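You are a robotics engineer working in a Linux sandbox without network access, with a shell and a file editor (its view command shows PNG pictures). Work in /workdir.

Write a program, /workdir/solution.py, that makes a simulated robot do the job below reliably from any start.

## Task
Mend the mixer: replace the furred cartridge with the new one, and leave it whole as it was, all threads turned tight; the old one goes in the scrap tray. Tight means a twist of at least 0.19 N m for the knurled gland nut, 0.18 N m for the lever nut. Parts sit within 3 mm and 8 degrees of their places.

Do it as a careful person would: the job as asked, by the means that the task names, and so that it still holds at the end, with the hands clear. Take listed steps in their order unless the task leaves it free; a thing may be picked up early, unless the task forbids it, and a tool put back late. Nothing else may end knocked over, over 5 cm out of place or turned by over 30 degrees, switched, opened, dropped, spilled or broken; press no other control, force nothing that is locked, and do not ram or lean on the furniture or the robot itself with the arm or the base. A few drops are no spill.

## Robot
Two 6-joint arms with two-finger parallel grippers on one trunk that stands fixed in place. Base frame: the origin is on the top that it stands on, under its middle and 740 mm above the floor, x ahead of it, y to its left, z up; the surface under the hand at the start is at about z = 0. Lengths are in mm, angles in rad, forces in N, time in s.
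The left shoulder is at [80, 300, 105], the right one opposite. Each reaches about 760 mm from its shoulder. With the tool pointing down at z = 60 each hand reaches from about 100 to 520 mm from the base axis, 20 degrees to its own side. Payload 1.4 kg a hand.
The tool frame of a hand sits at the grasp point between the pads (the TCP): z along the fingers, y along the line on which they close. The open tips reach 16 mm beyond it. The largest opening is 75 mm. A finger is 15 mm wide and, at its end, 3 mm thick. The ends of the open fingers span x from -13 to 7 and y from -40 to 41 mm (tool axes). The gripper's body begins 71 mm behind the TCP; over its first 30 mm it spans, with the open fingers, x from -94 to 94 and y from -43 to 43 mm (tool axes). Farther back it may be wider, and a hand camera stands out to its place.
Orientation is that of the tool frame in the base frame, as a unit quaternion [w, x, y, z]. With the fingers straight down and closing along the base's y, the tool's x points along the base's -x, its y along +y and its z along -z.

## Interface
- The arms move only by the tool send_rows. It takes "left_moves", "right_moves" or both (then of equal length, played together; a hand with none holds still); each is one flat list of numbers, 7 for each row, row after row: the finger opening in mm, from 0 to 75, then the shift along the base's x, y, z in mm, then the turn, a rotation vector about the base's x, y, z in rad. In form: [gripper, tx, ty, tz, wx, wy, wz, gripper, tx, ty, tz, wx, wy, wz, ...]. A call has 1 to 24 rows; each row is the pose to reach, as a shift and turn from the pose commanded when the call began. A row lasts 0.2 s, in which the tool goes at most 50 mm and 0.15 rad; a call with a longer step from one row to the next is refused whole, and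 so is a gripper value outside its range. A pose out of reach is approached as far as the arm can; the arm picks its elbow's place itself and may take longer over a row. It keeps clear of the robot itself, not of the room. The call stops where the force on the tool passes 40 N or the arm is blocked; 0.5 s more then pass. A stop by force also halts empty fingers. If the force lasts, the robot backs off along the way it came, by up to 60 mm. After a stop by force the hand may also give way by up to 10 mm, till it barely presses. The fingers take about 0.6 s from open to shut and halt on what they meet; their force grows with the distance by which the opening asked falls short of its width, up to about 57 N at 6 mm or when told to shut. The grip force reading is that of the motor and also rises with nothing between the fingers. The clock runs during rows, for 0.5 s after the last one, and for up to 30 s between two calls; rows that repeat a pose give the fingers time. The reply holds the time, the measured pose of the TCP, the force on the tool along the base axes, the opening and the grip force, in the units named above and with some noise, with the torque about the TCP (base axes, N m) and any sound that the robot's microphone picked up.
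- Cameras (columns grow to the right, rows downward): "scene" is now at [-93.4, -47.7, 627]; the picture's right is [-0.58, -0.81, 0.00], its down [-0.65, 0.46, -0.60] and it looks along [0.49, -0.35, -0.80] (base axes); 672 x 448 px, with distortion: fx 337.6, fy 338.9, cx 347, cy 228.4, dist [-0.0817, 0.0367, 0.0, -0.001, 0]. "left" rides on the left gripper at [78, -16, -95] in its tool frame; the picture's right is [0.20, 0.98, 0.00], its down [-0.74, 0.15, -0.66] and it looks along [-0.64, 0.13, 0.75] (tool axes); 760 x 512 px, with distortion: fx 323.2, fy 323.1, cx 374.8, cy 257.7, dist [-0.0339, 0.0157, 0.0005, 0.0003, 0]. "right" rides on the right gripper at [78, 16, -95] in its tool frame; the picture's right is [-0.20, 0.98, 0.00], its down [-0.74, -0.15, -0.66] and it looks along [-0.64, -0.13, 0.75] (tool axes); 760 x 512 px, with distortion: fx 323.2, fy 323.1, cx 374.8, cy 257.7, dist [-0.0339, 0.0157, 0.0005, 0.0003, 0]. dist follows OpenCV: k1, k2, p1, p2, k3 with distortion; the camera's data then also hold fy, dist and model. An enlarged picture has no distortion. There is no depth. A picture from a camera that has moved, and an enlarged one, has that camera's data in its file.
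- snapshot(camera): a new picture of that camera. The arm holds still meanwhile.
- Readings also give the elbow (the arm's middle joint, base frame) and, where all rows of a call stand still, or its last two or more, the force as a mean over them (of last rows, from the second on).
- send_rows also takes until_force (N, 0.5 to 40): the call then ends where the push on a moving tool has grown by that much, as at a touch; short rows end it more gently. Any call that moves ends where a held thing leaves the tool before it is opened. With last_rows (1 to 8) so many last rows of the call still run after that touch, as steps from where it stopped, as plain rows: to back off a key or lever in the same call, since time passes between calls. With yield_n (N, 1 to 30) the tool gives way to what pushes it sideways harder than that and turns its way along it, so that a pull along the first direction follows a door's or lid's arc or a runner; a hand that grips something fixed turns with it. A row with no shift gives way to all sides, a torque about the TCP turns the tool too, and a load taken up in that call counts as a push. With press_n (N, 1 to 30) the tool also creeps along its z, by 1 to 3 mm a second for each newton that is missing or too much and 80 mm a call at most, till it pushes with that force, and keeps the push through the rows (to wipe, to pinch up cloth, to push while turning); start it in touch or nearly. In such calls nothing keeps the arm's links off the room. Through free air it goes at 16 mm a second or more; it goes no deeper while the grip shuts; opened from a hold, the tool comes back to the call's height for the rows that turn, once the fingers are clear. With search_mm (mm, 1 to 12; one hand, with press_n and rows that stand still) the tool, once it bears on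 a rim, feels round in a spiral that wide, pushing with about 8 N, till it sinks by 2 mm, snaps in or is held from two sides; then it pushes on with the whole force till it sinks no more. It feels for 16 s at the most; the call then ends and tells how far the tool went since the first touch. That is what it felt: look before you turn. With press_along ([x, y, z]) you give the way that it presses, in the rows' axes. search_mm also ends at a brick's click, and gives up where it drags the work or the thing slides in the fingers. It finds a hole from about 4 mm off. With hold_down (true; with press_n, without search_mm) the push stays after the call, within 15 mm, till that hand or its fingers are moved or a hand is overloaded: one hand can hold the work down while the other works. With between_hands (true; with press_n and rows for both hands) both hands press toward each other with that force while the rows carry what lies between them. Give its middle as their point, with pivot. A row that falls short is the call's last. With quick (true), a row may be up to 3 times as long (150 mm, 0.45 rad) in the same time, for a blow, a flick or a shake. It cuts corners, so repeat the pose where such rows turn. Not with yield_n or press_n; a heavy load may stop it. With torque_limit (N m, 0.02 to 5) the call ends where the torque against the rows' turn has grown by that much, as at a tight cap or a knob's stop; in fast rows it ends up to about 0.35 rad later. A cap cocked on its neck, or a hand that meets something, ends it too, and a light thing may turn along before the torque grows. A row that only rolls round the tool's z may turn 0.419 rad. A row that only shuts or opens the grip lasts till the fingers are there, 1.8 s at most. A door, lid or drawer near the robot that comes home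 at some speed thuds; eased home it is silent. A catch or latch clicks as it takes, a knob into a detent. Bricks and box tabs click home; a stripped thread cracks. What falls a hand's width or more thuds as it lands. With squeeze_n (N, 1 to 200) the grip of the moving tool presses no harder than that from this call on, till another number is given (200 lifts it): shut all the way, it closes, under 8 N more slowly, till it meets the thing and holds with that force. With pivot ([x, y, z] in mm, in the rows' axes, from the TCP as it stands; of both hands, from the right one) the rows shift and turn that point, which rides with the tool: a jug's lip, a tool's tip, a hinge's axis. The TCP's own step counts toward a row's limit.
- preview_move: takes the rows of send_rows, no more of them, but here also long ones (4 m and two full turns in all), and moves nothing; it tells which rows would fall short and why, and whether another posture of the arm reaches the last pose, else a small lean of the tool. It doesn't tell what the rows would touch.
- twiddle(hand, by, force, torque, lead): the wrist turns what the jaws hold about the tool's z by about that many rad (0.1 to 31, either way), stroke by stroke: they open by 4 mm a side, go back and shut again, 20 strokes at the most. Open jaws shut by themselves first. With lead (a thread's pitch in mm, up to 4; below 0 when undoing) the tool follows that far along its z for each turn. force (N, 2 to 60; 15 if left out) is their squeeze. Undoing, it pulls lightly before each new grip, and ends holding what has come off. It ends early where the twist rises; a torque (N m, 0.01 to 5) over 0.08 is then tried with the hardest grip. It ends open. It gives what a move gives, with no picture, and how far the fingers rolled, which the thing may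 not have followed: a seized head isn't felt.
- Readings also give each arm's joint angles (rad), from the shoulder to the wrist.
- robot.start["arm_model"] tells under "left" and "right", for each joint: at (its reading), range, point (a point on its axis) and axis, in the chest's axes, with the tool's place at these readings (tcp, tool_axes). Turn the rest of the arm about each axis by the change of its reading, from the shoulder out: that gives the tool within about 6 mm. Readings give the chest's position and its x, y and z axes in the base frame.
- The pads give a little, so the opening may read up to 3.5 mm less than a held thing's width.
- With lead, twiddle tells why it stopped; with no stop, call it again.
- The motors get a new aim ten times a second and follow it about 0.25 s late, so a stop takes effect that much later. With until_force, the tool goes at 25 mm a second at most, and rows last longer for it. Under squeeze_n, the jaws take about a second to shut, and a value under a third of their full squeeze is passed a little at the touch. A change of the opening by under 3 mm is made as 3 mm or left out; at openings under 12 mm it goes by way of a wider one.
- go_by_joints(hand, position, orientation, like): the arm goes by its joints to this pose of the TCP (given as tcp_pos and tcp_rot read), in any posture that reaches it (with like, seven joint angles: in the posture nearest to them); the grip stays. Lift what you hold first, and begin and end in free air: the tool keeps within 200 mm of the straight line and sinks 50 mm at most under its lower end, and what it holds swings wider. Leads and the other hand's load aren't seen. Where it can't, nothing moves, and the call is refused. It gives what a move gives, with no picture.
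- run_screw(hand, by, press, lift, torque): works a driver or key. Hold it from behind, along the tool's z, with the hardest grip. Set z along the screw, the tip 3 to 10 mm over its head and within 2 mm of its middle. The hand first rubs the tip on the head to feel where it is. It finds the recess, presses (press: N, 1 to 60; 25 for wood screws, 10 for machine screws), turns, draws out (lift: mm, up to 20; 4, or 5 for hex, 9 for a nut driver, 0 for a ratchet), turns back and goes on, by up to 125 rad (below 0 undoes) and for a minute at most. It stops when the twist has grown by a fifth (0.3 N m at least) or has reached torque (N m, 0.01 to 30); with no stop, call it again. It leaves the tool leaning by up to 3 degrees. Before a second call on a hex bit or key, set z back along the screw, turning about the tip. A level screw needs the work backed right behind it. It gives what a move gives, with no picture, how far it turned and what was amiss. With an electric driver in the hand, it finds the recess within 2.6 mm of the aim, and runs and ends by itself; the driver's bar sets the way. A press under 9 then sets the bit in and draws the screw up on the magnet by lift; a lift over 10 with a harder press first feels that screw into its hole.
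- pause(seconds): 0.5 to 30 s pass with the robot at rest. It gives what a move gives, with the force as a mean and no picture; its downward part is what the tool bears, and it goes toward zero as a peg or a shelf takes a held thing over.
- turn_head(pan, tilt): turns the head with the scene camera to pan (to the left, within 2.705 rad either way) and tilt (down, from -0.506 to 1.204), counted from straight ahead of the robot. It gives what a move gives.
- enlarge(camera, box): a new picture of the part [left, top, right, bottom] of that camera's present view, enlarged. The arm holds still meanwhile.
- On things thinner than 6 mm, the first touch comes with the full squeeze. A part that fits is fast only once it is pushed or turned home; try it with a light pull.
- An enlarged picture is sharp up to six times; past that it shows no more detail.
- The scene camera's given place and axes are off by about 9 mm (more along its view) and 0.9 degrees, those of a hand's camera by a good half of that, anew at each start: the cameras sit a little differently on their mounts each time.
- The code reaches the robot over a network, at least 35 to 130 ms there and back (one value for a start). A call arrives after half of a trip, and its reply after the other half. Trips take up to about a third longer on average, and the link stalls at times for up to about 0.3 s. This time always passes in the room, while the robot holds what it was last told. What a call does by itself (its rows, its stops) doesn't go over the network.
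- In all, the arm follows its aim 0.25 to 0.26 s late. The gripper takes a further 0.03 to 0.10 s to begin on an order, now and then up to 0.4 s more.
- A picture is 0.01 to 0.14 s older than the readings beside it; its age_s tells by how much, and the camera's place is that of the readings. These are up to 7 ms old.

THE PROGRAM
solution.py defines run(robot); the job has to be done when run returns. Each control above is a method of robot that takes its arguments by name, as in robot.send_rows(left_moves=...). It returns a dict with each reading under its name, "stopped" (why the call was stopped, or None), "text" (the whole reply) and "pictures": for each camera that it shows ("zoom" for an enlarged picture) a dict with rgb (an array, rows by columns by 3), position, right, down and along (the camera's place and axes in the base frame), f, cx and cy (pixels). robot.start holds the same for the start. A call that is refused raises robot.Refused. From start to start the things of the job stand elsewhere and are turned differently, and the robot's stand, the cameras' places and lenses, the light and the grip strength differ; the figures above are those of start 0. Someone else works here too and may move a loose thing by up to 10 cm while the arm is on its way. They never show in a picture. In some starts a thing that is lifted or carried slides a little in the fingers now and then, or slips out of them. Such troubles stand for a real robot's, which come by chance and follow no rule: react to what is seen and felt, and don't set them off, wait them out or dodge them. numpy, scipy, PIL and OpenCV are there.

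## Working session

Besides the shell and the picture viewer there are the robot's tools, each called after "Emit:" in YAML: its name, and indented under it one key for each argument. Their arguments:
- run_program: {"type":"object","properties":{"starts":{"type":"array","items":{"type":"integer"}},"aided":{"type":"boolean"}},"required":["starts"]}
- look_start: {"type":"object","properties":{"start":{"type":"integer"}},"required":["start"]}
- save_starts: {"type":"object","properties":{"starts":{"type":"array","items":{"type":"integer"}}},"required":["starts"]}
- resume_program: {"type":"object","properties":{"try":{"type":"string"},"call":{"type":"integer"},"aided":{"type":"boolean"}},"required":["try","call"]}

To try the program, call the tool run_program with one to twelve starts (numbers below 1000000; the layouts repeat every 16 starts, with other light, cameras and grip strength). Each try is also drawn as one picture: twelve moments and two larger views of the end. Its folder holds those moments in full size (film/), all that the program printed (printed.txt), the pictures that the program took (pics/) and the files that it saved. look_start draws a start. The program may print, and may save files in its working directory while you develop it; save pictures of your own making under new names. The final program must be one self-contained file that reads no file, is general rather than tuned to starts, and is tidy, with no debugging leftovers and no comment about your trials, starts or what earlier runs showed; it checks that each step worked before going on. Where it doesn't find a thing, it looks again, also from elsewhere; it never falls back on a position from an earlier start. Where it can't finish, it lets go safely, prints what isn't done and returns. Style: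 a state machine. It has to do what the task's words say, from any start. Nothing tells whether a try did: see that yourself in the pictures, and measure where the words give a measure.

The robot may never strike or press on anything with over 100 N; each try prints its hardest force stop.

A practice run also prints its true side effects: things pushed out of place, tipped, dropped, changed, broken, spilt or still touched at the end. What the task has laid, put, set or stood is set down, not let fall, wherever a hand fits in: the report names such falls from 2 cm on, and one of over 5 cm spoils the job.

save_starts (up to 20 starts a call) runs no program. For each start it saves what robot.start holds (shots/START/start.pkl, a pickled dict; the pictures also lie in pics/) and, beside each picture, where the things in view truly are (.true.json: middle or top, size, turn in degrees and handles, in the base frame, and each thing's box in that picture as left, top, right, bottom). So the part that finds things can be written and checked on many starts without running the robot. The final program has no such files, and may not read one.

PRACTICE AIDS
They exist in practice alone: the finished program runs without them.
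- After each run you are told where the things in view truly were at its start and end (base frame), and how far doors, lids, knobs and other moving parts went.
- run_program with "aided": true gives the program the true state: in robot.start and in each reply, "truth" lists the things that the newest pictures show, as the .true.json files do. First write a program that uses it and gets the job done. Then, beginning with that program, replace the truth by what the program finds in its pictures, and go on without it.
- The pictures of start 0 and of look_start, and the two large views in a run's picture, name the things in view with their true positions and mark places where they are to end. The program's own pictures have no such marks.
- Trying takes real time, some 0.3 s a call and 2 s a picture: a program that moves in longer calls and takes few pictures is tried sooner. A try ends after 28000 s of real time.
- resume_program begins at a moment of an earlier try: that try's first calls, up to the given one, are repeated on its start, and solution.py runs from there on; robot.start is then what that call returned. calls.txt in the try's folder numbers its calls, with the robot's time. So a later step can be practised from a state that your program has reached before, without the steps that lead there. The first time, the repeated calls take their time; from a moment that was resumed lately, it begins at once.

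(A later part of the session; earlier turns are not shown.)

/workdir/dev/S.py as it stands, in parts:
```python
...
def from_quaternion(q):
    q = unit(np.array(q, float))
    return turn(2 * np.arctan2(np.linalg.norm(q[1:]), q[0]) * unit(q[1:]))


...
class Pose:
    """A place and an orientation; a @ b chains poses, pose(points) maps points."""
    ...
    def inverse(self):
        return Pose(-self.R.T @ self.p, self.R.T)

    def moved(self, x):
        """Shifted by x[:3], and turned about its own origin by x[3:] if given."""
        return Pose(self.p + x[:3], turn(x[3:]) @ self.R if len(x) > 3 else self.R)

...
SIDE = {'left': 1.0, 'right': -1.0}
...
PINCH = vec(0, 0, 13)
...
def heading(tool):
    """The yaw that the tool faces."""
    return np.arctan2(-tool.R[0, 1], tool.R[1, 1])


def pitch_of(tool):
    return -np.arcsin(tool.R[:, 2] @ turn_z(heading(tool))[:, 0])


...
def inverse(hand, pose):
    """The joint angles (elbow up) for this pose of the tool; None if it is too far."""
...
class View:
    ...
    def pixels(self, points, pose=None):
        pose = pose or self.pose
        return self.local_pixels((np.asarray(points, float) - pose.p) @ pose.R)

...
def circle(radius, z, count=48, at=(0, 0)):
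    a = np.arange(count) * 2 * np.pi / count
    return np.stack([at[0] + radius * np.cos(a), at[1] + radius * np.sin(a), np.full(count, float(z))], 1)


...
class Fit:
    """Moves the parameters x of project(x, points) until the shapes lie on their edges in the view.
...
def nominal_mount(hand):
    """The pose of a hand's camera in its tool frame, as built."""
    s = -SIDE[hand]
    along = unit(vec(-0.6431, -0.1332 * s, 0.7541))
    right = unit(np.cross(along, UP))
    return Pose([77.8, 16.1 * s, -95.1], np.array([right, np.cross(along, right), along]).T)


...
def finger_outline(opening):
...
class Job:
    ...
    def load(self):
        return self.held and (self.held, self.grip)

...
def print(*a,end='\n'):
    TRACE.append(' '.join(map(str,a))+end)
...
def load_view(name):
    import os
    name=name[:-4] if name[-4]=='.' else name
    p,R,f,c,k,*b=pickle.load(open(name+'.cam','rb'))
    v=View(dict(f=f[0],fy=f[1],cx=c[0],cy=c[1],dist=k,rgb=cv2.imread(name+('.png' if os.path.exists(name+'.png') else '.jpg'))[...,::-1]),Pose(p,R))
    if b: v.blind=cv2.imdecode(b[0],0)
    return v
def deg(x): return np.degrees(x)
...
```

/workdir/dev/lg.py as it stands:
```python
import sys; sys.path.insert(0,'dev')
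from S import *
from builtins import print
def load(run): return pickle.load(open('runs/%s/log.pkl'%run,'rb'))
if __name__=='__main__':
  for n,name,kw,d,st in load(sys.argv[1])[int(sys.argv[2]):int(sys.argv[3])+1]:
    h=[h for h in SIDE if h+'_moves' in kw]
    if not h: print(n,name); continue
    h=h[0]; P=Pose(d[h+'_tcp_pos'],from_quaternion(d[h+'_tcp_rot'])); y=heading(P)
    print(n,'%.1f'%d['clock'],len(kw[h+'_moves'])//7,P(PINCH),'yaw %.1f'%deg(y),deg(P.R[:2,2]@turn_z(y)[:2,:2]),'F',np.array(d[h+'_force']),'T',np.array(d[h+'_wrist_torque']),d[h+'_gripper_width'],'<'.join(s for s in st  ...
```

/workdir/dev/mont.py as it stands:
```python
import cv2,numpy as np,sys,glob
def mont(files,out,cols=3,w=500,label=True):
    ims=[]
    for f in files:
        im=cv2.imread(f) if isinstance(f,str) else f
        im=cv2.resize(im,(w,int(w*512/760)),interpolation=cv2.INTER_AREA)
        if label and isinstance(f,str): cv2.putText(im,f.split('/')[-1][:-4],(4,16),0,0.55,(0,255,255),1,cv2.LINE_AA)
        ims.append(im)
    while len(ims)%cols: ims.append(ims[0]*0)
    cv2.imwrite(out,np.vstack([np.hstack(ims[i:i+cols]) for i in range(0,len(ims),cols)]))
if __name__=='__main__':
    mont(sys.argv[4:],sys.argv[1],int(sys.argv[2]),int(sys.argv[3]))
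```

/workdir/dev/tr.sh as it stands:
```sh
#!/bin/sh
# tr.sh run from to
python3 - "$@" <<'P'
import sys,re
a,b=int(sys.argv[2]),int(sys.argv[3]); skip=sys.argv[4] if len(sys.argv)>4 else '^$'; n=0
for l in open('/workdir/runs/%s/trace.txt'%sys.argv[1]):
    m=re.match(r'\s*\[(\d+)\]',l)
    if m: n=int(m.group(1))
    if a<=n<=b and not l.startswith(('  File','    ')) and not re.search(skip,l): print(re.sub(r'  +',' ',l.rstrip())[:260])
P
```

View /tmp/m.png

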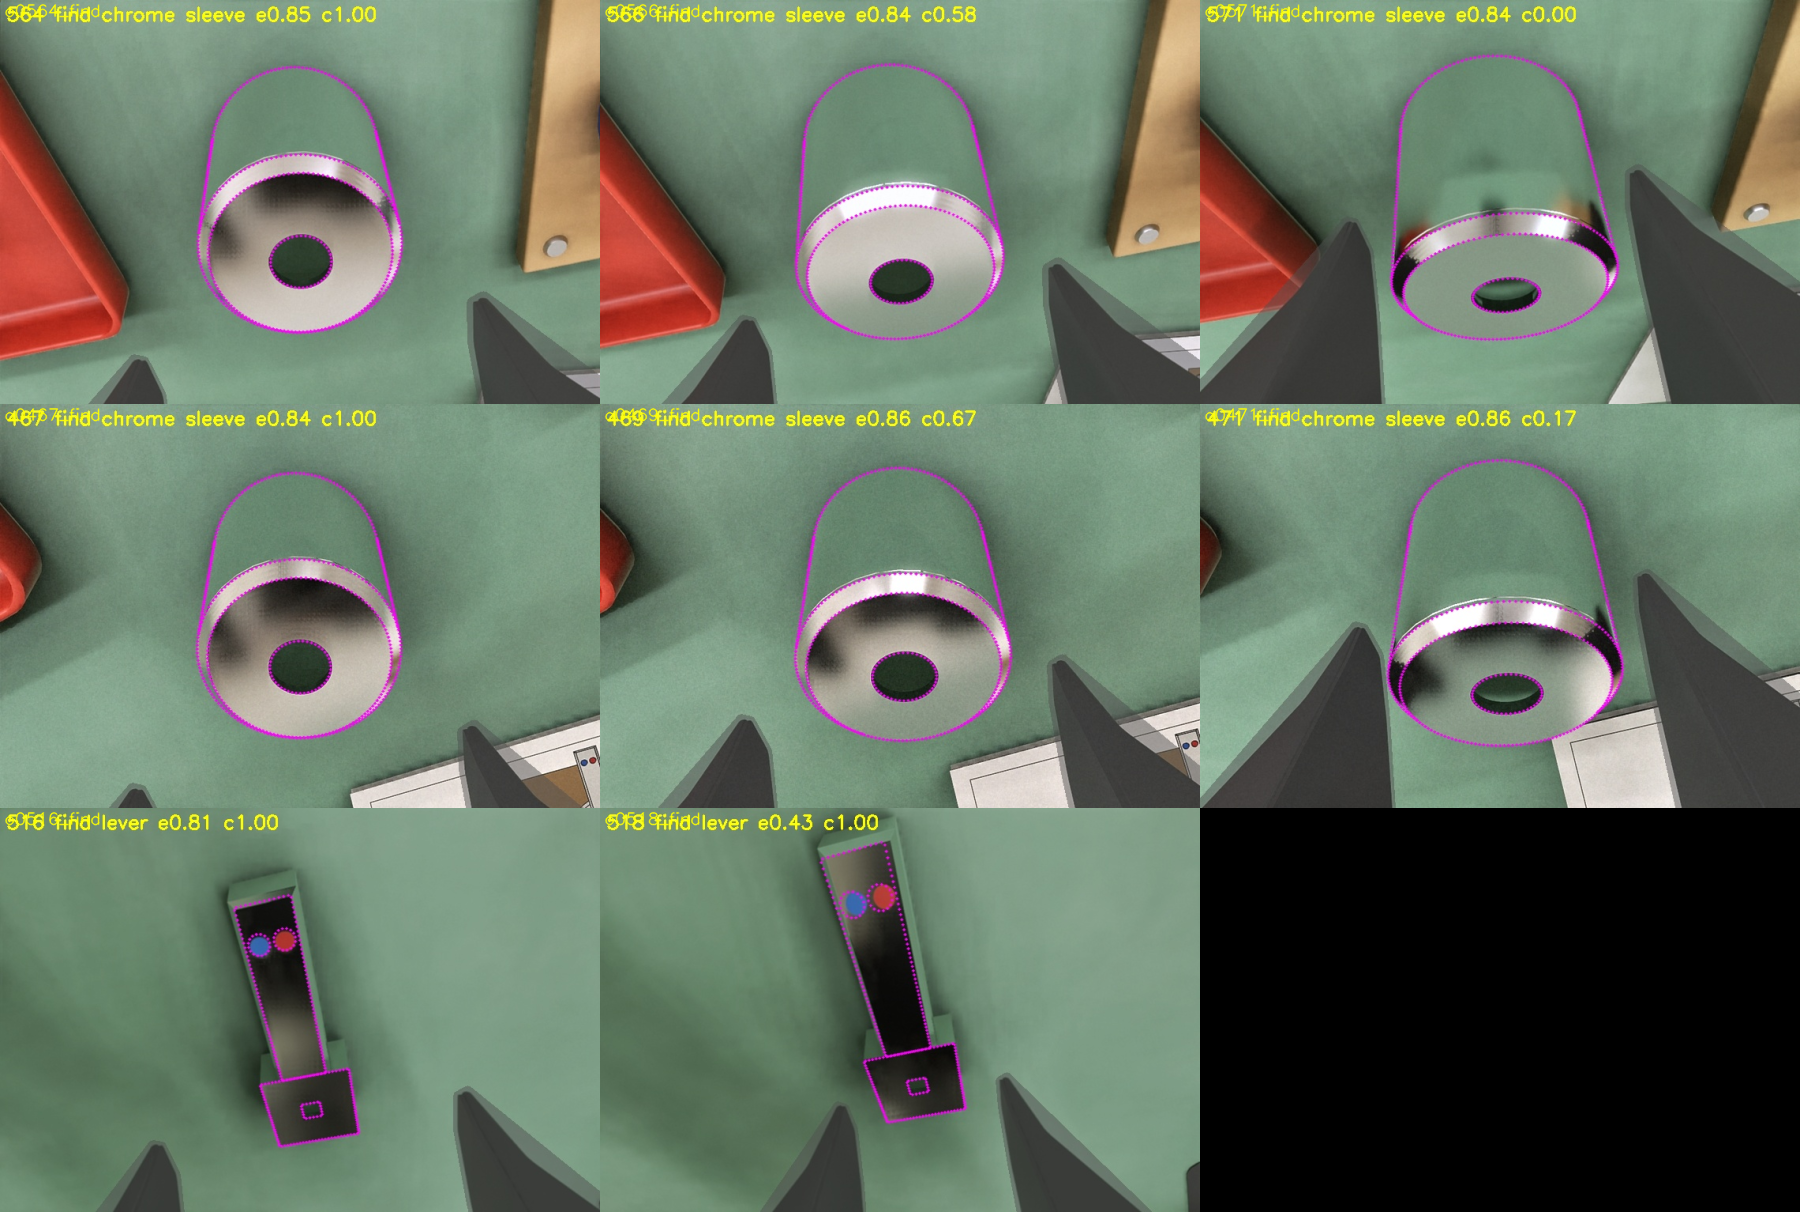

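```bash
cd /workdir; cat > dev/t8.py <<'E'
import sys,glob,re; sys.path.insert(0,'dev')
from S import *
from builtins import print
for run in sys.argv[1:]:
    L=pickle.load(open('runs/%s/log.pkl'%run,'rb'))
    hand='left' if run.endswith(('t1','t6','t7')) else 'right'
    rows=[]; w=75
    for n,name,kw,d,st in L:
        w=d.get(hand+'_gripper_width',w); gf=d.get(hand+'_gripper_force',0) if hand+'_gripper_force' in d else gf
        if name!='snapshot' or kw['camera']!=hand or gf>5: continue
        try: v=load_view('runs/%s/v%04d'%(run,n))
        except Exception: continue
        v.blind[:]=0; m=nominal_mount(hand)
        f=Fit(v,lambda x,p:v.pixels(p,m.moved(x)),finger_outline(w),np.diag([6,6,6,.006,.006,.006])**2,(12,8,4,2,1,.6),2.6)
        pin=m.R@(m.moved(f.x).inverse()(PINCH)-m.inverse()(PINCH))
        rows.append(np.r_[n,w,f.share.mean(),pin,f.x[3:]*57.3])
    rows=np.array(rows); print(run); 
    ok=rows[rows[:,2]>0.6]
    print(rows[:7]); print(len(rows),len(ok),'median',np.median(ok,0)[3:],'sd',ok.std(0)[3:])
    for lo,hi in (40,60),(60,76):
        s=ok[(ok[:,1]>=lo)&(ok[:,1]<hi)]; print('  w',lo,len(s),np.median(s,0)[2:])
E
python3 dev/t8.py 025_start13 025_start0 025_start2 025_start5 025_start1;  python3 dev/mont.py /tmp/m.png 4 470 runs/025_start13/v000*.jpg runs/025_start13/v001[0-4].jpg runs/025_start5/v000*.jpg runs/025_start5/v001[0-1].jpg runs/025_start0/v0006.jpg runs/025_start12/v0012.jpg
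```

```text
025_start13
[[ 6.   75.1   0.59 -6.64 -3.8   5.12 -0.13 -0.12  0.04]
 [ 9.   75.1   0.45 -6.54 -3.68  4.83 -0.06 -0.1   0.02]
 [12.   75.1   0.62 -6.61 -3.77  5.08 -0.1  -0.11  0.03]
 [14.   75.1   0.62 -6.65 -3.77  5.08 -0.1  -0.12  0.03]
 [16.   75.1   0.47 -6.53 -3.65  4.73 -0.05 -0.08  0.01]
 [18.   75.1   0.57 -6.66 -3.83  5.23 -0.09 -0.12  0.03]
 [20.   75.1   0.56 -6.61 -3.75  5.03 -0.09 -0.12  0.02]]
19 3 median [-6.61 -3.77  5.08 -0.1  -0.12  0.03] sd [0.12 0.02 0.17 0.01 0.   0.  ]
  w 40 0 [nan nan nan nan nan nan nan]
  w 60 3 [ 0.62 -6.61 -3.77  5.08 -0.1  -0.12  0.03]
025_start0
[[ 6.   75.    0.99 -2.12  0.94  1.54 -0.12 -0.12  0.02]
 [ 8.   75.    0.93 -2.12  0.95  1.57 -0.08 -0.11  0.04]
 [10.   75.    1.   -2.12  0.93  1.53 -0.13 -0.12  0.02]
 [12.   75.    1.   -2.16  0.93  1.59 -0.11 -0.13  0.04]
 [14.   75.    0.77 -2.13  0.93  1.48 -0.11 -0.09  0.05]
 [16.   75.    1.   -2.13  0.94  1.57 -0.07 -0.12  0.05]
 [18.   75.    0.97 -2.12  0.93  1.55 -0.13 -0.13  0.03]]
28 28 median [-2.13  0.94  1.54 -0.13 -0.12  0.02] sd [0.07 0.01 0.11 0.02 0.01 0.03]
  w 40 15 [ 1.   -2.13  0.94  1.56 -0.13 -0.12 -0.  ]
  w 60 13 [ 1.   -2.12  0.94  1.53 -0.12 -0.11  0.02]
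025_start2
[[ 7.   75.    0.89 10.39  0.54 -4.69  0.    0.04 -0.06]
 [ 9.   75.    0.99 10.41  0.58 -4.69  0.02 -0.01 -0.07]
 [11.   75.    0.93 10.41  0.55 -4.69 -0.   -0.01 -0.08]
 [13.   75.    0.97 10.4   0.54 -4.68 -0.05 -0.01 -0.08]
 [15.   75.    0.99 10.39  0.55 -4.68 -0.02  0.02 -0.08]
 [17.   75.    0.98 10.38  0.56 -4.67 -0.02  0.04 -0.09]
 [20.   46.    0.95 10.34  0.59 -4.6  -0.06 -0.01 -0.12]]
26 24 median [10.39  0.57 -4.68 -0.04  0.01 -0.09] sd [0.09 0.03 0.16 0.02 0.02 0.02]
  w 40 12 [ 0.98 10.33  0.59 -4.59 -0.06  0.   -0.1 ]
  w 60 12 [ 0.98 10.39  0.57 -4.68 -0.03  0.03 -0.09]
025_start5
[[  7.    74.9    0.92   8.1    2.04 -10.75  -0.02  -0.1    0.05]
 [  9.    74.9    0.92   8.1    2.05 -10.74   0.    -0.12   0.04]
 [ 11.    74.9    0.93   8.08   2.06 -10.84   0.08  -0.2    0.03]
 [ 13.    74.9    0.99   8.1    2.06 -10.81   0.1   -0.21   0.04]
 [ 15.    74.9    0.96   8.11   2.05 -10.83   0.1   -0.19   0.05]
 [ 18.    46.1    0.91   7.8    1.95 -10.48   0.17  -0.15   0.05]
 [ 20.    46.1    0.97   7.83   1.94 -10.44   0.15  -0.18   0.06]]
17 17 median [  8.07   2.04 -10.74   0.12  -0.19   0.05] sd [0.14 0.05 0.19 0.06 0.03 0.01]
  w 40 8 [  0.94   7.84   1.96 -10.45   0.16  -0.19   0.06]
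  w 60 9 [  0.95   8.1    2.05 -10.81   0.09  -0.19   0.04]
025_start1
[[ 6.   75.1   0.95 -2.92  3.4   0.89  0.16 -0.16 -0.06]
 [ 8.   75.1   0.96 -2.9   3.41  0.85  0.12 -0.14 -0.1 ]
 [10.   75.1   0.98 -2.88  3.41  0.89  0.16 -0.19 -0.08]
 [12.   75.1   0.99 -2.88  3.39  0.89  0.11 -0.16 -0.11]
 [14.   75.1   0.79 -2.94  3.38  0.84  0.13 -0.12 -0.1 ]
 [16.   75.1   1.   -2.89  3.39  0.87  0.1  -0.18 -0.1 ]
 [18.   75.1   0.94 -2.87  3.41  0.85  0.15 -0.18 -0.09]]
31 31 median [-2.88  3.37  0.82  0.15 -0.14 -0.03] sd [0.11 0.04 0.23 0.02 0.04 0.04]
  w 40 17 [ 0.98 -2.82  3.36  0.71  0.16 -0.13 -0.02]
  w 60 14 [ 0.98 -2.88  3.39  0.84  0.15 -0.16 -0.08]
numpy/_core/fromnumeric.py:3860: RuntimeWarning: Mean of empty slice.
  return _methods._mean(a, axis=axis, dtype=dtype,
numpy/_core/_methods.py:136: RuntimeWarning: invalid value encountered in divide
  ret = um.true_divide(
```

View /tmp/m.png

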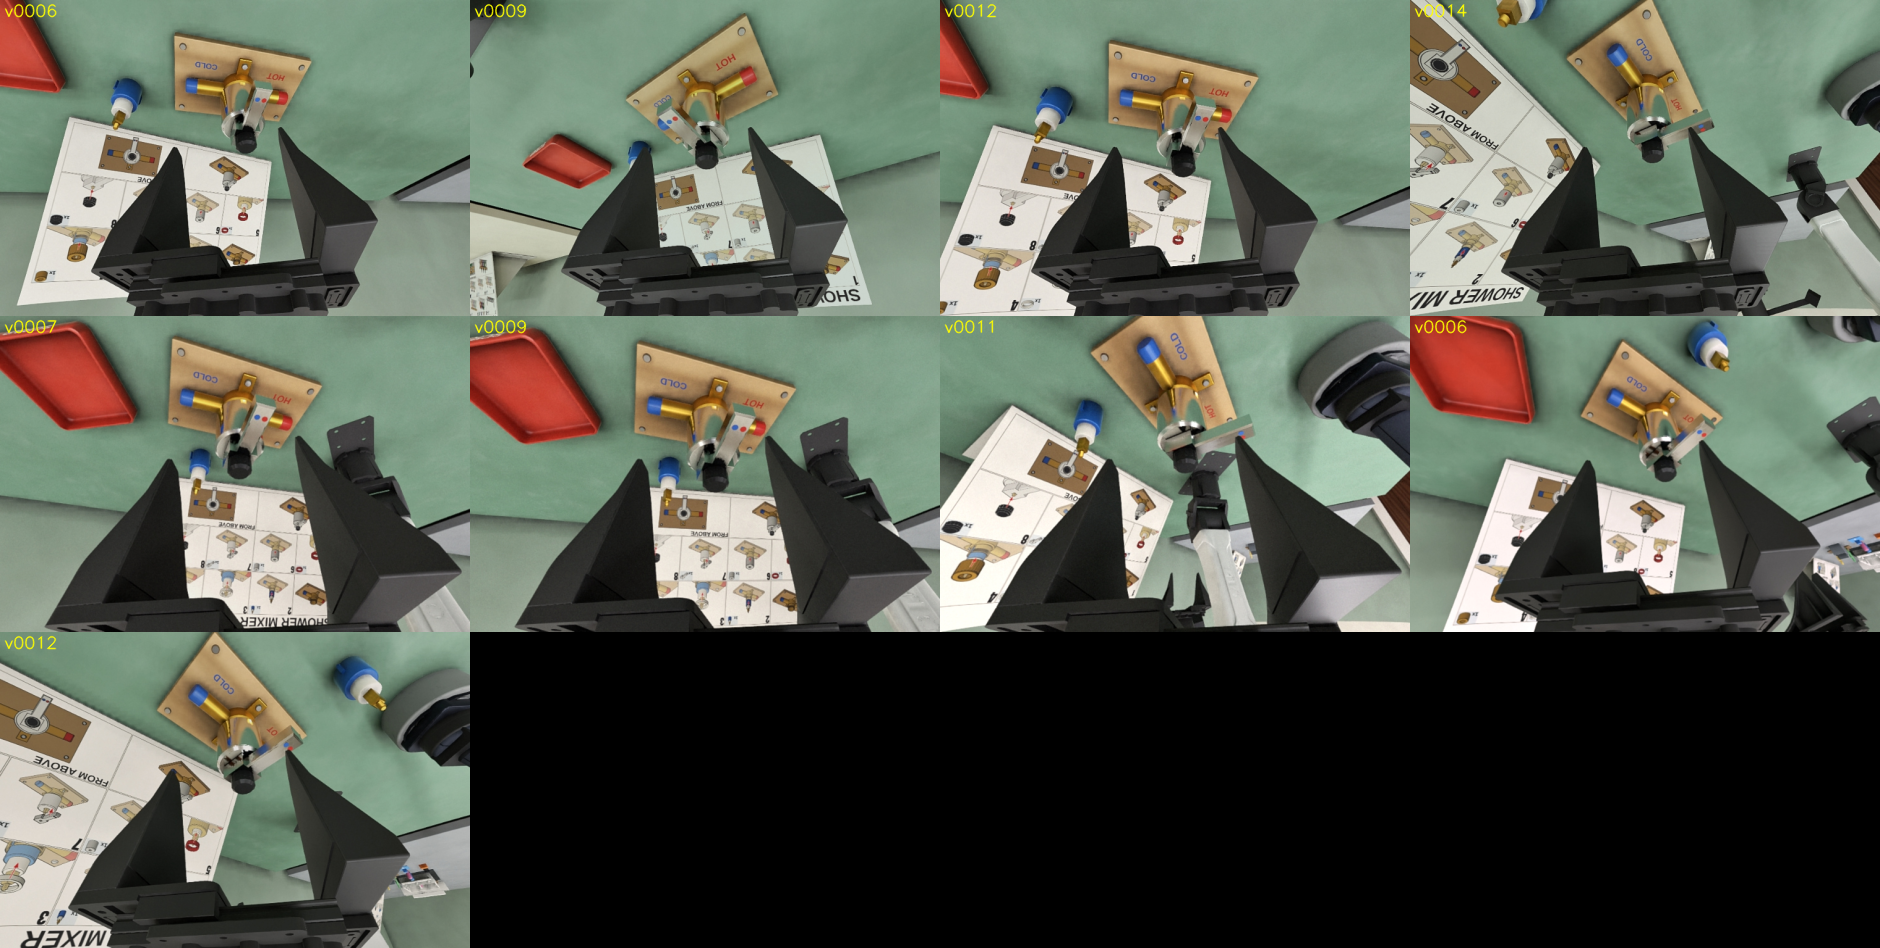

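```bash
cd /workdir; cat > dev/t9.py <<'E'
import sys; sys.path.insert(0,'dev')
from S import *
from builtins import print
ims=[]
for run,n in ('025_start13',6),('025_start13',12),('025_start0',6):
    v=load_view('runs/%s/v%04d'%(run,n)); v.blind[:]=0; m=nominal_mount('right'); sh=finger_outline(75.1)
    f=Fit(v,lambda x,p:v.pixels(p,m.moved(x)),sh,np.diag([6,6,6,.006,.006,.006])**2,(12,8,4,2,1,.6),2.6)
    print(v.focal,v.centre,v.lens,f.x*D,f.share)
    im=cv2.resize(np.clip(v.image*1.3,0,255).astype(np.uint8),None,fx=3,fy=3,interpolation=cv2.INTER_CUBIC)
    for s in sh:
        for p in v.pixels(s.points,m.moved(f.x)): cv2.circle(im,tuple(np.int32((p+.5)*3-.5)),2,(255,0,255),-1)
    ims.append(im[560:1250,400:1900,::-1])
cv2.imwrite('/tmp/m.png',np.vstack(ims[::2]))
E
python3 dev/t9.py
```

```text
[323.2 323.1] [374.8 257.7] [-0.03  0.02  0.    0.    0.  ] [ 6.87  3.61 -4.98 -0.13 -0.12  0.04] [0.   1.   0.   0.17 0.   0.   1.   0.95 1.   1.   1.   1.  ]
[323.2 323.1] [374.8 257.7] [-0.03  0.02  0.    0.    0.  ] [ 6.83  3.6  -4.95 -0.1  -0.11  0.03] [0.  1.  0.  0.5 0.  0.  1.  1.  1.  1.  1.  0.9]
[323.2 323.1] [374.8 257.7] [-0.03  0.02  0.    0.    0.  ] [ 2.45 -1.12 -1.55 -0.12 -0.12  0.02] [1.  1.  1.  1.  1.  1.  1.  0.9 1.  1.  1.  1. ]
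```

View /tmp/m.png

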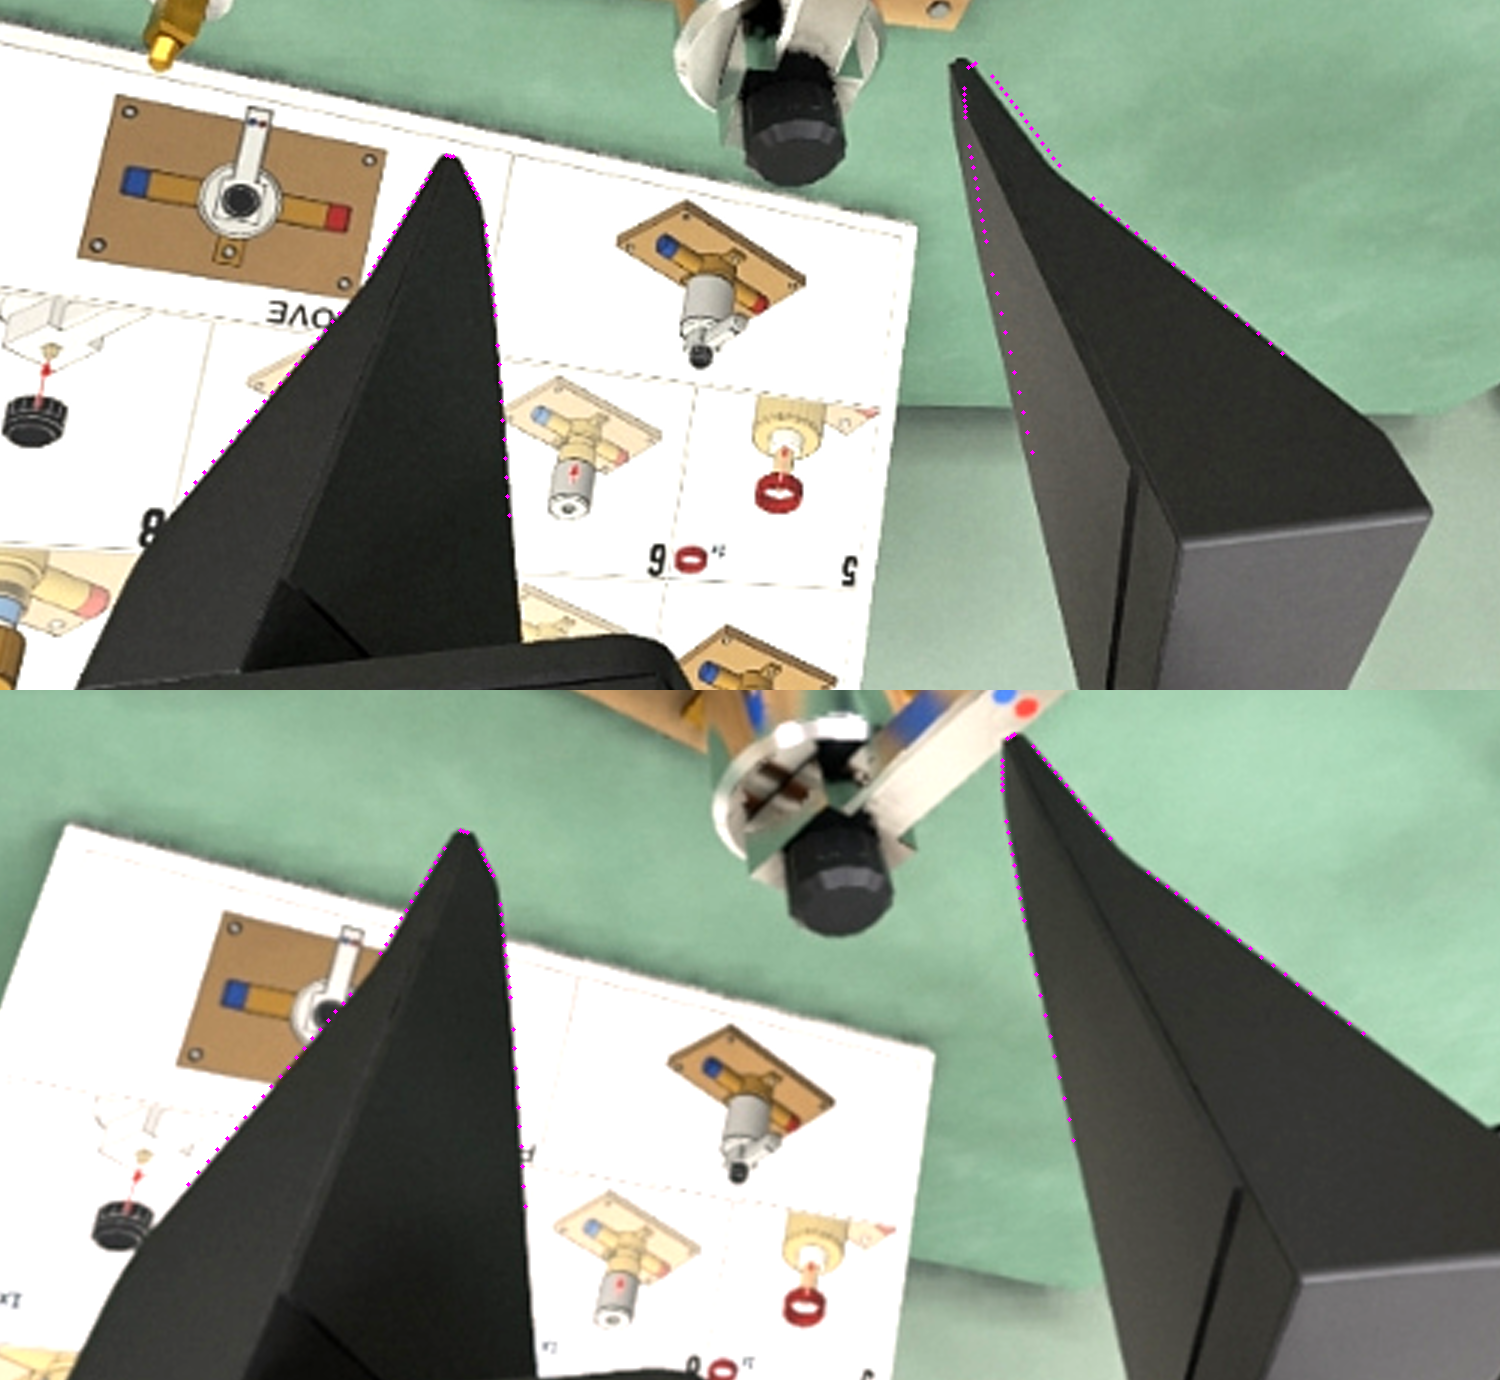

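```bash
cd /workdir; cat > dev/t9.py <<'E'
import sys; sys.path.insert(0,'dev')
from S import *
from builtins import print
for run,n in ('025_start13',6),('025_start13',12),('025_start0',6):
    v=load_view('runs/%s/v%04d'%(run,n)); v.blind[:]=0; m=nominal_mount('right'); sh=finger_outline(75.1)
    for sd,sr,re in (6,.006,(12,8,4,2,1,.6)),(6,.02,(12,8,4,2,1,.6)),(15,.006,(12,8,4,2,1,.6)),(6,.006,(12,8,6,4,4,3,3,2,2,1,.6)),(15,.02,(12,8,6,4,4,3,3,2,2,1,.6)):
        f=Fit(v,lambda x,p:v.pixels(p,m.moved(x)),sh,np.diag([sd]*3+[sr]*3)**2,re,2.6)
        print(sd,sr,len(re),f.x*D,'%.2f'%f.share.mean())
    for w in 72,73,74,76:
        f=Fit(v,lambda x,p:v.pixels(p,m.moved(x)),finger_outline(w),np.diag([6]*3+[.006]*3)**2,(12,8,4,2,1,.6),2.6)
        print('w',w,f.x*D,'%.2f'%f.share.mean())
E
python3 dev/t9.py
```

```text
6 0.006 6 [ 6.87  3.61 -4.98 -0.13 -0.12  0.04] 0.59
6 0.02 6 [ 8.05  4.04 -8.87 -0.87 -0.03  0.35] 0.99
15 0.006 6 [ 8.3   4.56 -7.22 -0.22 -0.17  0.09] 0.65
6 0.006 11 [ 6.87  3.61 -4.97 -0.12 -0.12  0.04] 0.59
15 0.02 11 [ 8.07  4.07 -8.89 -0.86 -0.04  0.36] 0.99
w 72 [ 4.9   3.69 -2.43 -0.21 -0.1   0.06] 0.70
w 73 [ 5.94  3.95 -3.94 -0.2  -0.1   0.05] 0.67
w 74 [ 5.71  3.31 -3.44 -0.15 -0.1   0.04] 0.61
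w 76 [ 7.74  3.84 -6.08 -0.06 -0.13  0.02] 0.56
6 0.006 6 [ 6.83  3.6  -4.95 -0.1  -0.11  0.03] 0.62
6 0.02 6 [ 8.09  3.96 -8.89 -0.87 -0.05  0.31] 0.98
15 0.006 6 [ 8.27  4.56 -7.35 -0.22 -0.15  0.08] 0.73
6 0.006 11 [ 6.8   3.59 -4.87 -0.09 -0.12  0.02] 0.61
15 0.02 11 [ 8.1   4.   -8.92 -0.86 -0.04  0.32] 0.98
w 72 [ 4.88  3.68 -2.42 -0.2  -0.09  0.05] 0.72
w 73 [ 5.94  3.94 -4.   -0.2  -0.1   0.05] 0.70
w 74 [ 7.07  4.16 -5.42 -0.21 -0.15  0.05] 0.70
w 76 [ 7.66  3.78 -5.87 -0.03 -0.12 -0.  ] 0.58
6 0.006 6 [ 2.45 -1.12 -1.55 -0.12 -0.12  0.02] 0.99
6 0.02 6 [ 2.61 -1.36 -1.46 -0.18 -0.21 -0.06] 0.99
15 0.006 6 [ 2.46 -1.15 -1.55 -0.13 -0.13  0.01] 0.99
6 0.006 11 [ 2.45 -1.12 -1.55 -0.12 -0.12  0.02] 0.99
15 0.02 11 [ 2.63 -1.44 -1.47 -0.2  -0.21 -0.09] 0.99
w 72 [-0.93 -1.75  2.88 -0.14  0.04  0.04] 0.99
w 73 [ 0.12 -1.59  1.45 -0.15  0.02  0.02] 0.99
w 74 [ 1.22 -1.38  0.01 -0.14 -0.04  0.02] 0.99
w 76 [ 3.44 -0.93 -2.82 -0.11 -0.18  0.02] 0.99
```

```bash
cd /workdir; cat > dev/cm.py <<'E'
import sys; sys.path.insert(0,'dev')
from S import *
from builtins import print
def commands(run):
    L=pickle.load(open('runs/%s/log.pkl'%run,'rb')); C={h:Pose(L[0][3][h+'_tcp_pos'],from_quaternion(L[0][3][h+'_tcp_rot'])) for h in SIDE}; out={}
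    for n,name,kw,d,st in L:
        for h in SIDE:
            if h+'_moves' in kw:
                rows=np.array(kw[h+'_moves']).reshape(-1,7); P=[C[h].moved(r[1:]) for r in rows]; M=Pose(d[h+'_tcp_pos'],from_quaternion(d[h+'_tcp_rot']))
                out[n]=(h,P,M,d,st); C[h]=M if d['stopped'] else P[-1]
        if name=='go_by_joints': C[kw['hand']]=Pose(kw['position'],from_quaternion(kw['orientation']))
    return out
if __name__=='__main__':
    o=commands(sys.argv[1])
    for n in map(int,sys.argv[2:]):
        h,P,M,d,st=o[n]
        for p in P: print(n,p(PINCH),'%.1f %.1f'%(deg(heading(p)),deg(pitch_of(p))),inverse(h,p))
        print('  meas',M(PINCH),'%.1f %.1f'%(deg(heading(M)),deg(pitch_of(M))),inverse(h,M))
E
python3 dev/cm.py 025_start2 382 383; ls runs/025_start2/film; sed -n 380,386p runs/025_start2/calls.txt | cut -c1-200
```

```text
382 [204.9   87.88  73.67] 68.4 -12.1 [1.21 0.52 1.3  1.11 1.57 0.02]
382 [205.66  87.84  72.33] 68.4 -12.0 [1.21 0.53 1.3  1.11 1.57 0.02]
382 [205.71  87.94  71.66] 68.4 -11.9 [1.21 0.53 1.3  1.11 1.57 0.02]
382 [205.55  88.    71.66] 68.4 -11.9 [1.21 0.53 1.3  1.11 1.57 0.02]
  meas [200.74  82.52  75.77] 67.9 -11.6 [1.21 0.5  1.32 1.11 1.56 0.03]
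383 [196.97  82.26  68.51] 74.6 -9.9 [ 1.22  0.53  1.3   1.13  1.53 -0.08]
383 [197.54  82.47  68.48] 81.4 -9.9 [ 1.22  0.54  1.29  1.14  1.51 -0.19]
383 [197.45  82.94  68.43] 89.4 -10.3 [ 1.22  0.54  1.29  1.15  1.48 -0.33]
383 [197.35  82.58  68.4 ] 96.2 -10.4 [ 1.22  0.54  1.29  1.16  1.45 -0.45]
383 [197.27  82.2   68.38] 103.0 -10.6 [ 1.22  0.55  1.28  1.18  1.43 -0.56]
383 [197.22  81.8   68.37] 109.9 -10.8 [ 1.22  0.55  1.28  1.2   1.42 -0.68]
383 [197.19  81.51  68.37] 116.7 -11.0 [ 1.23  0.55  1.27  1.22  1.4  -0.8 ]
383 [197.17  81.27  68.38] 123.6 -11.3 [ 1.23  0.56  1.26  1.24  1.38 -0.92]
383 [197.19  81.04  68.4 ] 130.4 -11.5 [ 1.23  0.56  1.26  1.27  1.37 -1.04]
383 [197.26  80.84  68.44] 137.2 -11.8 [ 1.23  0.57  1.25  1.29  1.36 -1.16]
383 [197.32  80.75  68.47] 144.0 -12.0 [ 1.23  0.57  1.24  1.32  1.35 -1.28]
383 [197.39  80.72  68.52] 150.8 -12.3 [ 1.23  0.58  1.23  1.35  1.35 -1.4 ]
383 [197.52  80.73  68.56] 157.5 -12.6 [ 1.23  0.58  1.22  1.38  1.35 -1.52]
383 [197.7   80.78  68.61] 164.2 -12.8 [ 1.23  0.59  1.21  1.4   1.35 -1.63]
383 [201.12  79.77  68.75] 171.0 -12.0 [ 1.23  0.59  1.21  1.43  1.37 -1.75]
383 [201.38  80.31  68.75] 176.6 -12.2 [ 1.23  0.6   1.2   1.45  1.38 -1.85]
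383 [201.83  81.14  68.69] 178.9 -12.2 [ 1.23  0.6   1.19  1.46  1.38 -1.89]
383 [202.11  81.9   68.61] 178.9 -12.1 [ 1.23  0.6   1.19  1.46  1.38 -1.89]
383 [202.25  82.27  68.57] 177.7 -12.1 [ 1.23  0.6   1.19  1.45  1.38 -1.87]
  meas [239.31  78.71  82.54] 175.3 -4.3 [ 1.2   0.57  1.2   1.41  1.5  -1.86]
00_0s.png
01_33s.png
02_72s.png
03_106s.png
04_154s.png
05_217s.png
06_304s.png
07_422s.png
08_578s.png
09_679s.png
10_794s.png
11_914s.png
380 595.3 s send_rows
381 597.1 s send_rows
382 598.5 s send_rows
383 603.1 s send_rows
384 604.1 s send_rows
385 605.1 s send_rows
386 606.7 s send_rows
```

```bash
cd /workdir; for s in 2 5 12 0 3; do echo == $s; dev/tr.sh 025_start$s 0 380 xxx | grep -a "^ *\[[0-9]*\] settle" | awk '{printf "%s %s|", $1,$3; for(i=4;i<=7;i++) printf " %s",$i; printf "\n"}' | tr -d '[]' | awk '{print $1,$2,$3,$4,$5}' | paste - - - - - | cut -c1-200; done; python3 dev/lg.py 025_start2 355 372 | cut -c1-150
```

```text
== 2
21 1| 0.45 -0.42 0.53	25 2| -0.28 -0.57 0.14	30 0| -0.14 -0.39 -2.29	38 3| 0.2 0.18 -0.64	43 0| -0.45 -0.44 -1.21
50 2| 0.4 1.13 -0.17	55 0| 0.25 -0.59 -1.96	61 1| 0.62 -0.64 -1.87	67 1| -0.21 -0.88 -1.7	75 3| -0.53 -0.07 -0.05
81 1| 0.07 0.46 -1.19	87 1| 0.71 -0.89 -0.62	102 1| -1.64 -0.5 0.64	109 5| 0.38 0.3 -0.44	128 0| 1.37 1.09 0.
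136 6| -0.31 0.03 0.35	150 0| -1.75 0.19 -0.02	154 2| -0.1 0.38 -0.31	168 0| 0.34 -0.43 0.01	173 3| -0.22 0.53 0.28
180 2| -0.15 -0.68 -0.9	187 1| -0.53 -0.17 -1.21	194 1| -0.83 -0.04 -0.57	201 1| 0.85 0.49 0.55	208 1| -0.07 1.05 0.94
215 1| 0.41 -0.08 0.37	231 1| 0.22 -0.06 1.37	236 3| 0.2 0.39 0.19	249 0| 0.07 1.31 0.	252 1| -0.31 0.18 -0.96
270 0| 1.02 -0.89 -0.01	278 6| 1.11 0.4 0.15	286 1| 0. -0.62 -1.2	295 6| -0.01 -0.18 -0.83	303 6| -0.68 0.08 -0.69
315 1| -0.66 -1.06 0.72	321 4| -0.28 0.17 -0.18	330 3| -1.62 -0.77 -2.1	339 6| 0.1 -0.18 -1.05	352 2| 0.19 -0.32 0.28
357 3| 0.14 -0.02 -0.05	366 3| -1.12 -1.13 -2.89	372 3| -0.08 0.11 -0.02	380 6| -1.16 0.01 0.4	
== 5
18 0| -0.34 0.92 -0.01	22 2| 0.32 0.13 0.93	27 0| 0.07 -0.3 -2.15	33 1| 0.76 -0.3 -0.75	38 0| -0.41 -0.08 -1.55
43 0| 0.46 0.24 -1.62	48 0| -0.41 -0.26 -1.54	53 0| 0.31 0.6 -1.57	58 0| 0.33 0.47 -1.68	63 0| -0.59 0.43 -1.9
68 0| -0.43 -0.52 -2.09	83 0| -0.19 -0.96 -0.02	91 6| 0.52 0.54 -0.17	109 0| 0.42 1.01 0.01	112 1| 0.02 0.45 -0.74
126 0| -1.06 -0.11 -0.01	132 4| 0.17 0.35 0.09	149 1| 0.88 -0.4 0.01	154 3| -0.13 -0.18 -0.67	159 0| -0.28 -0.93 -1.58
165 0| -0.02 -0.83 -1.63	172 1| -0.56 0.46 0.03	178 0| -0.61 -0.82 -1.53	185 1| -0.62 0.19 -0.69	191 0| -0.28 -0. -1.28
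208 1| 0.57 0.98 0.59	213 3| -0.11 -0.24 0.8			
== 12
22 1| 0.64 0.19 0.78	25 1| 0.05 0.05 1.57	33 3| 0.64 0.81 -0.28	41 2| 0.52 -0.16 -0.7	47 0| 0.45 -0.54 -1.06
53 0| 0.15 -0.3 -1.09	60 1| -0.05 0.77 1.57	67 1| -0.2 0.54 -0.73	74 1| -0.69 0.4 -0.44	88 0| 0.03 -0.51 -0.02
94 4| -0.25 -0.53 -0.02	111 0| -0.73 0.98 -0.01	117 4| -0.33 -0.53 0.33	131 0| -0.27 -0.74 -0.02	136 3| -0.39 -0.25 -0.29
150 0| 1.51 -0.78 -0.01	154 2| -0.42 -0.15 0.47	160 1| -0. 0.37 -0.61	166 0| 0.39 -0.61 -0.12	172 0| 0.28 -0.48 -1.59
178 0| 0.85 0.02 -0.31	185 1| -0.78 0.51 0.24	193 2| 0.99 0.03 -0.5	209 1| -0.45 -1.25 -0.54	213 2| -0.18 -0.3 0.23
226 0| -0.5 -0.72 -0.01	230 2| -0.48 -0.46 0.38	250 0| 1.01 1.05 -0.01	255 3| 0.13 -0.49 0.59	261 0| -1.11 -0.28 -0.46
270 6| 0.8 -0.05 -0.35	278 6| -1.55 -0.15 0.14	290 1| 0.57 1.41 0.18	297 5| 0.12 0.06 0.01	304 1| -0.91 0.67 0.95
313 6| -0.11 -0.01 -0.51	325 1| 1.3 -0.17 0.43	331 4| -0.43 -0.03 0.36	337 0| -0.38 -0.08 0.43	345 5| 0.11 0.29 -0.4
351 4| -0.11 0.01 0.35	374 1| -0.16 1.01 -0.38			
== 0
22 1| -0.37 -1.22 0.03	25 1| -0.18 -0.64 -0.17	30 0| -0.65 -0.6 -1.58	37 1| 0.57 0.42 -0.98	43 0| -0.7 -0.63 -0.99
49 0| 0.16 -0.71 -1.45	55 0| -0.16 -0.72 -1.03	62 1| -0.85 0.48 0.11	78 1| -0.78 -0.13 -0.35	83 3| -0.41 -0.55 -0.25
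99 0| 0.61 -0.05 -0.02	105 4| -0.48 -0.15 -0.12	118 0| -0.02 -1.25 -0.02	122 2| -0.21 -0.53 -0.74	137 1| -0.51 -0.74 -0.02
140 1| -0.63 -0.2 -0.14	146 1| -1.17 0.06 -0.78	153 1| 0.5 0.49 0.91	160 1| -0.51 0.02 -0.87	167 1| -0.87 0.42 -0.36
174 1| -0.62 0.25 -0.45	180 0| -0.15 -0.84 -0.67	195 0| -0.48 0.2 -0.02	198 1| 0.11 -0.25 -0.08	213 1| -0.39 -1.36 -0.22
218 3| 0.38 0.13 -0.45	236 0| -0.69 1.12 -0.01	240 2| 0.25 -0.09 0.28	248 1| -0.16 0.99 -0.32	256 5| 0.14 0.17 0.13
264 6| -1.65 0.76 0.53	276 1| 1.09 0.1 0.42	280 2| -0.27 -0.43 -0.26	286 0| -0.97 0.05 -1.09	291 2| -0.2 0.12 -0.22
303 1| 0.5 -1.2 0.34	306 1| -0.07 -0.19 -0.45	312 0| 0.51 -0.63 -0.41	319 4| -0.01 -0.24 -0.48	324 3| -0.07 -0.14 0.74
348 2| 0.03 -0.4 0.36	370 2| 0.06 -0.32 -0.37			
== 3
22 1| 0.16 -0.18 0.86	30 6| -0.39 -0.58 -0.54	36 1| 0.23 0.02 0.3	42 0| 0.28 -0.91 -1.59	50 2| 0.49 0.64 0.6
56 0| 0.27 -0.62 -1.23	63 1| -0.09 0.75 -0.19	69 0| -0.14 0.68 -0.89	85 1| 0.25 -0.18 0.53	88 1| 0.49 0.03 -0.3
106 0| -1.06 -1.61 -0.02	112 4| 0.16 0.13 0.2	125 0| -0.21 0.73 -0.	129 2| 0.04 -0.19 0.2	143 0| -0.9 -0.74 -0.02
146 1| 0.43 0.12 -0.52	151 0| -0.23 0.04 -1.16	157 0| 0.57 -0.24 -0.97	163 0| -0.09 -0.28 -1.3	170 1| -0.28 0.95 0.82
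177 1| -0.88 0.04 -0.41	183 0| 0.07 -0.77 -1.7	197 0| 0.12 1.05 -0.	202 3| 0.19 -0.16 0.38	215 0| -1.18 -0.38 -0.02
220 3| -0.63 0.08 0.23	238 1| 0.49 1.84 0.06	242 2| -0.29 0.37 -0.59	249 1| -0.06 -0.23 0.16	258 6| 1.12 0.62 0.6
262 2| -0.24 -0.07 0.14	274 1| -0.93 0.93 0.83	277 1| -0.34 -0.07 0.29	284 1| 0.06 0.14 1.26	289 2| -0.2 -0.06 -0.35
300 0| -1.32 -1.09 -0.02	306 4| -0.22 -0.11 0.02	313 1| -0.87 0.06 2.35	319 3| -0.17 0.01 0.28	327 6| -0.8 -0.4 -0.01
334 3| -0.26 -0.13 -0.37	357 0| 0.4 -0.48 -0.49	377 0| 0.68 -0.49 0.06		
355 564.1 3 [ 283.79 -227.41   19.25] yaw 15.4 [11.19  1.01] F [0.3 0.4 0.2] T [ 0.02  0.02 -0.04] 70.8 settle<approach<fetch<run<run
356 565.3 3 [ 282.08 -228.23   18.63] yaw 15.9 [10.73  0.91] F [-0.3  0.5  0.4] T [-0.01  0.02 -0.02] 70.8 settle<approach<fetch<run<run
357 566.5 3 [ 283.15 -227.92   18.64] yaw 15.2 [10.9   0.61] F [0.  0.1 0.1] T [-0.03  0.    0.02] 70.8 settle<approach<fetch<run<run
358 568.0 1 [ 283.25 -228.12   18.64] yaw 15.1 [10.9   0.62] F [-0.3 -1.5  0. ] T [-0.01 -0.03 -0.01] 49.2 grip<close_on<fetch<run<run
359 569.6 5 [ 281.5  -228.72   42.23] yaw 15.3 [10.67  0.63] F [ 0.  -0.5 -3. ] T [ 0.   -0.04  0.01] 49.2 follow<slide<rise<fetch<run<run
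360 enlarge
361 573.9 16 [197.11  81.88 154.63] yaw 68.2 [10.74  1.4 ] F [-1.8 -5.3 -3.4] T [ 0.02 -0.04 -0.02] 49.2 follow<travel<fit<run<run<<module>
362 snapshot
363 enlarge
364 575.6 3 [201.64  84.63 160.7 ] yaw 68.1 [12.3   0.49] F [1.2 1.3 1.5] T [ 0.01  0.01 -0.02] 49.2 settle<fit<run<run<<module>
365 576.8 3 [199.55  80.91 153.23] yaw 68.1 [10.69  0.75] F [1.4 1.5 0. ] T [0.   0.03 0.01] 49.2 settle<fit<run<run<<module>
366 578.0 3 [199.66  81.   153.43] yaw 68.4 [10.64  0.63] F [2.2 3.4 2.2] T [-0.06  0.03  0.01] 49.2 settle<fit<run<run<<module>
367 580.5 9 [200.05  79.62 106.43] yaw 68.1 [10.7   0.75] F [2.3 5.8 1.1] T [-0.07 -0.01  0.01] 49.2 follow<slide<pass_gate<fit<run<run
368 snapshot
369 enlarge
370 582.3 3 [201.6   85.97 113.71] yaw 68.3 [12.42  0.65] F [0.7 2.2 1.6] T [ 0.01  0.02 -0.01] 49.2 settle<pass_gate<fit<run<run
371 583.5 3 [201.46  81.93 109.24] yaw 68.2 [10.95  0.29] F [-0.8 -0.4 -1.2] T [0.03 0.01 0.02] 49.2 settle<pass_gate<fit<run<run
372 584.7 3 [201.25  82.05 109.34] yaw 68.0 [11.02  0.41] F [ 1.4  2.1 -0.7] T [0.04 0.02 0.02] 49.2 settle<pass_gate<fit<run<run
```

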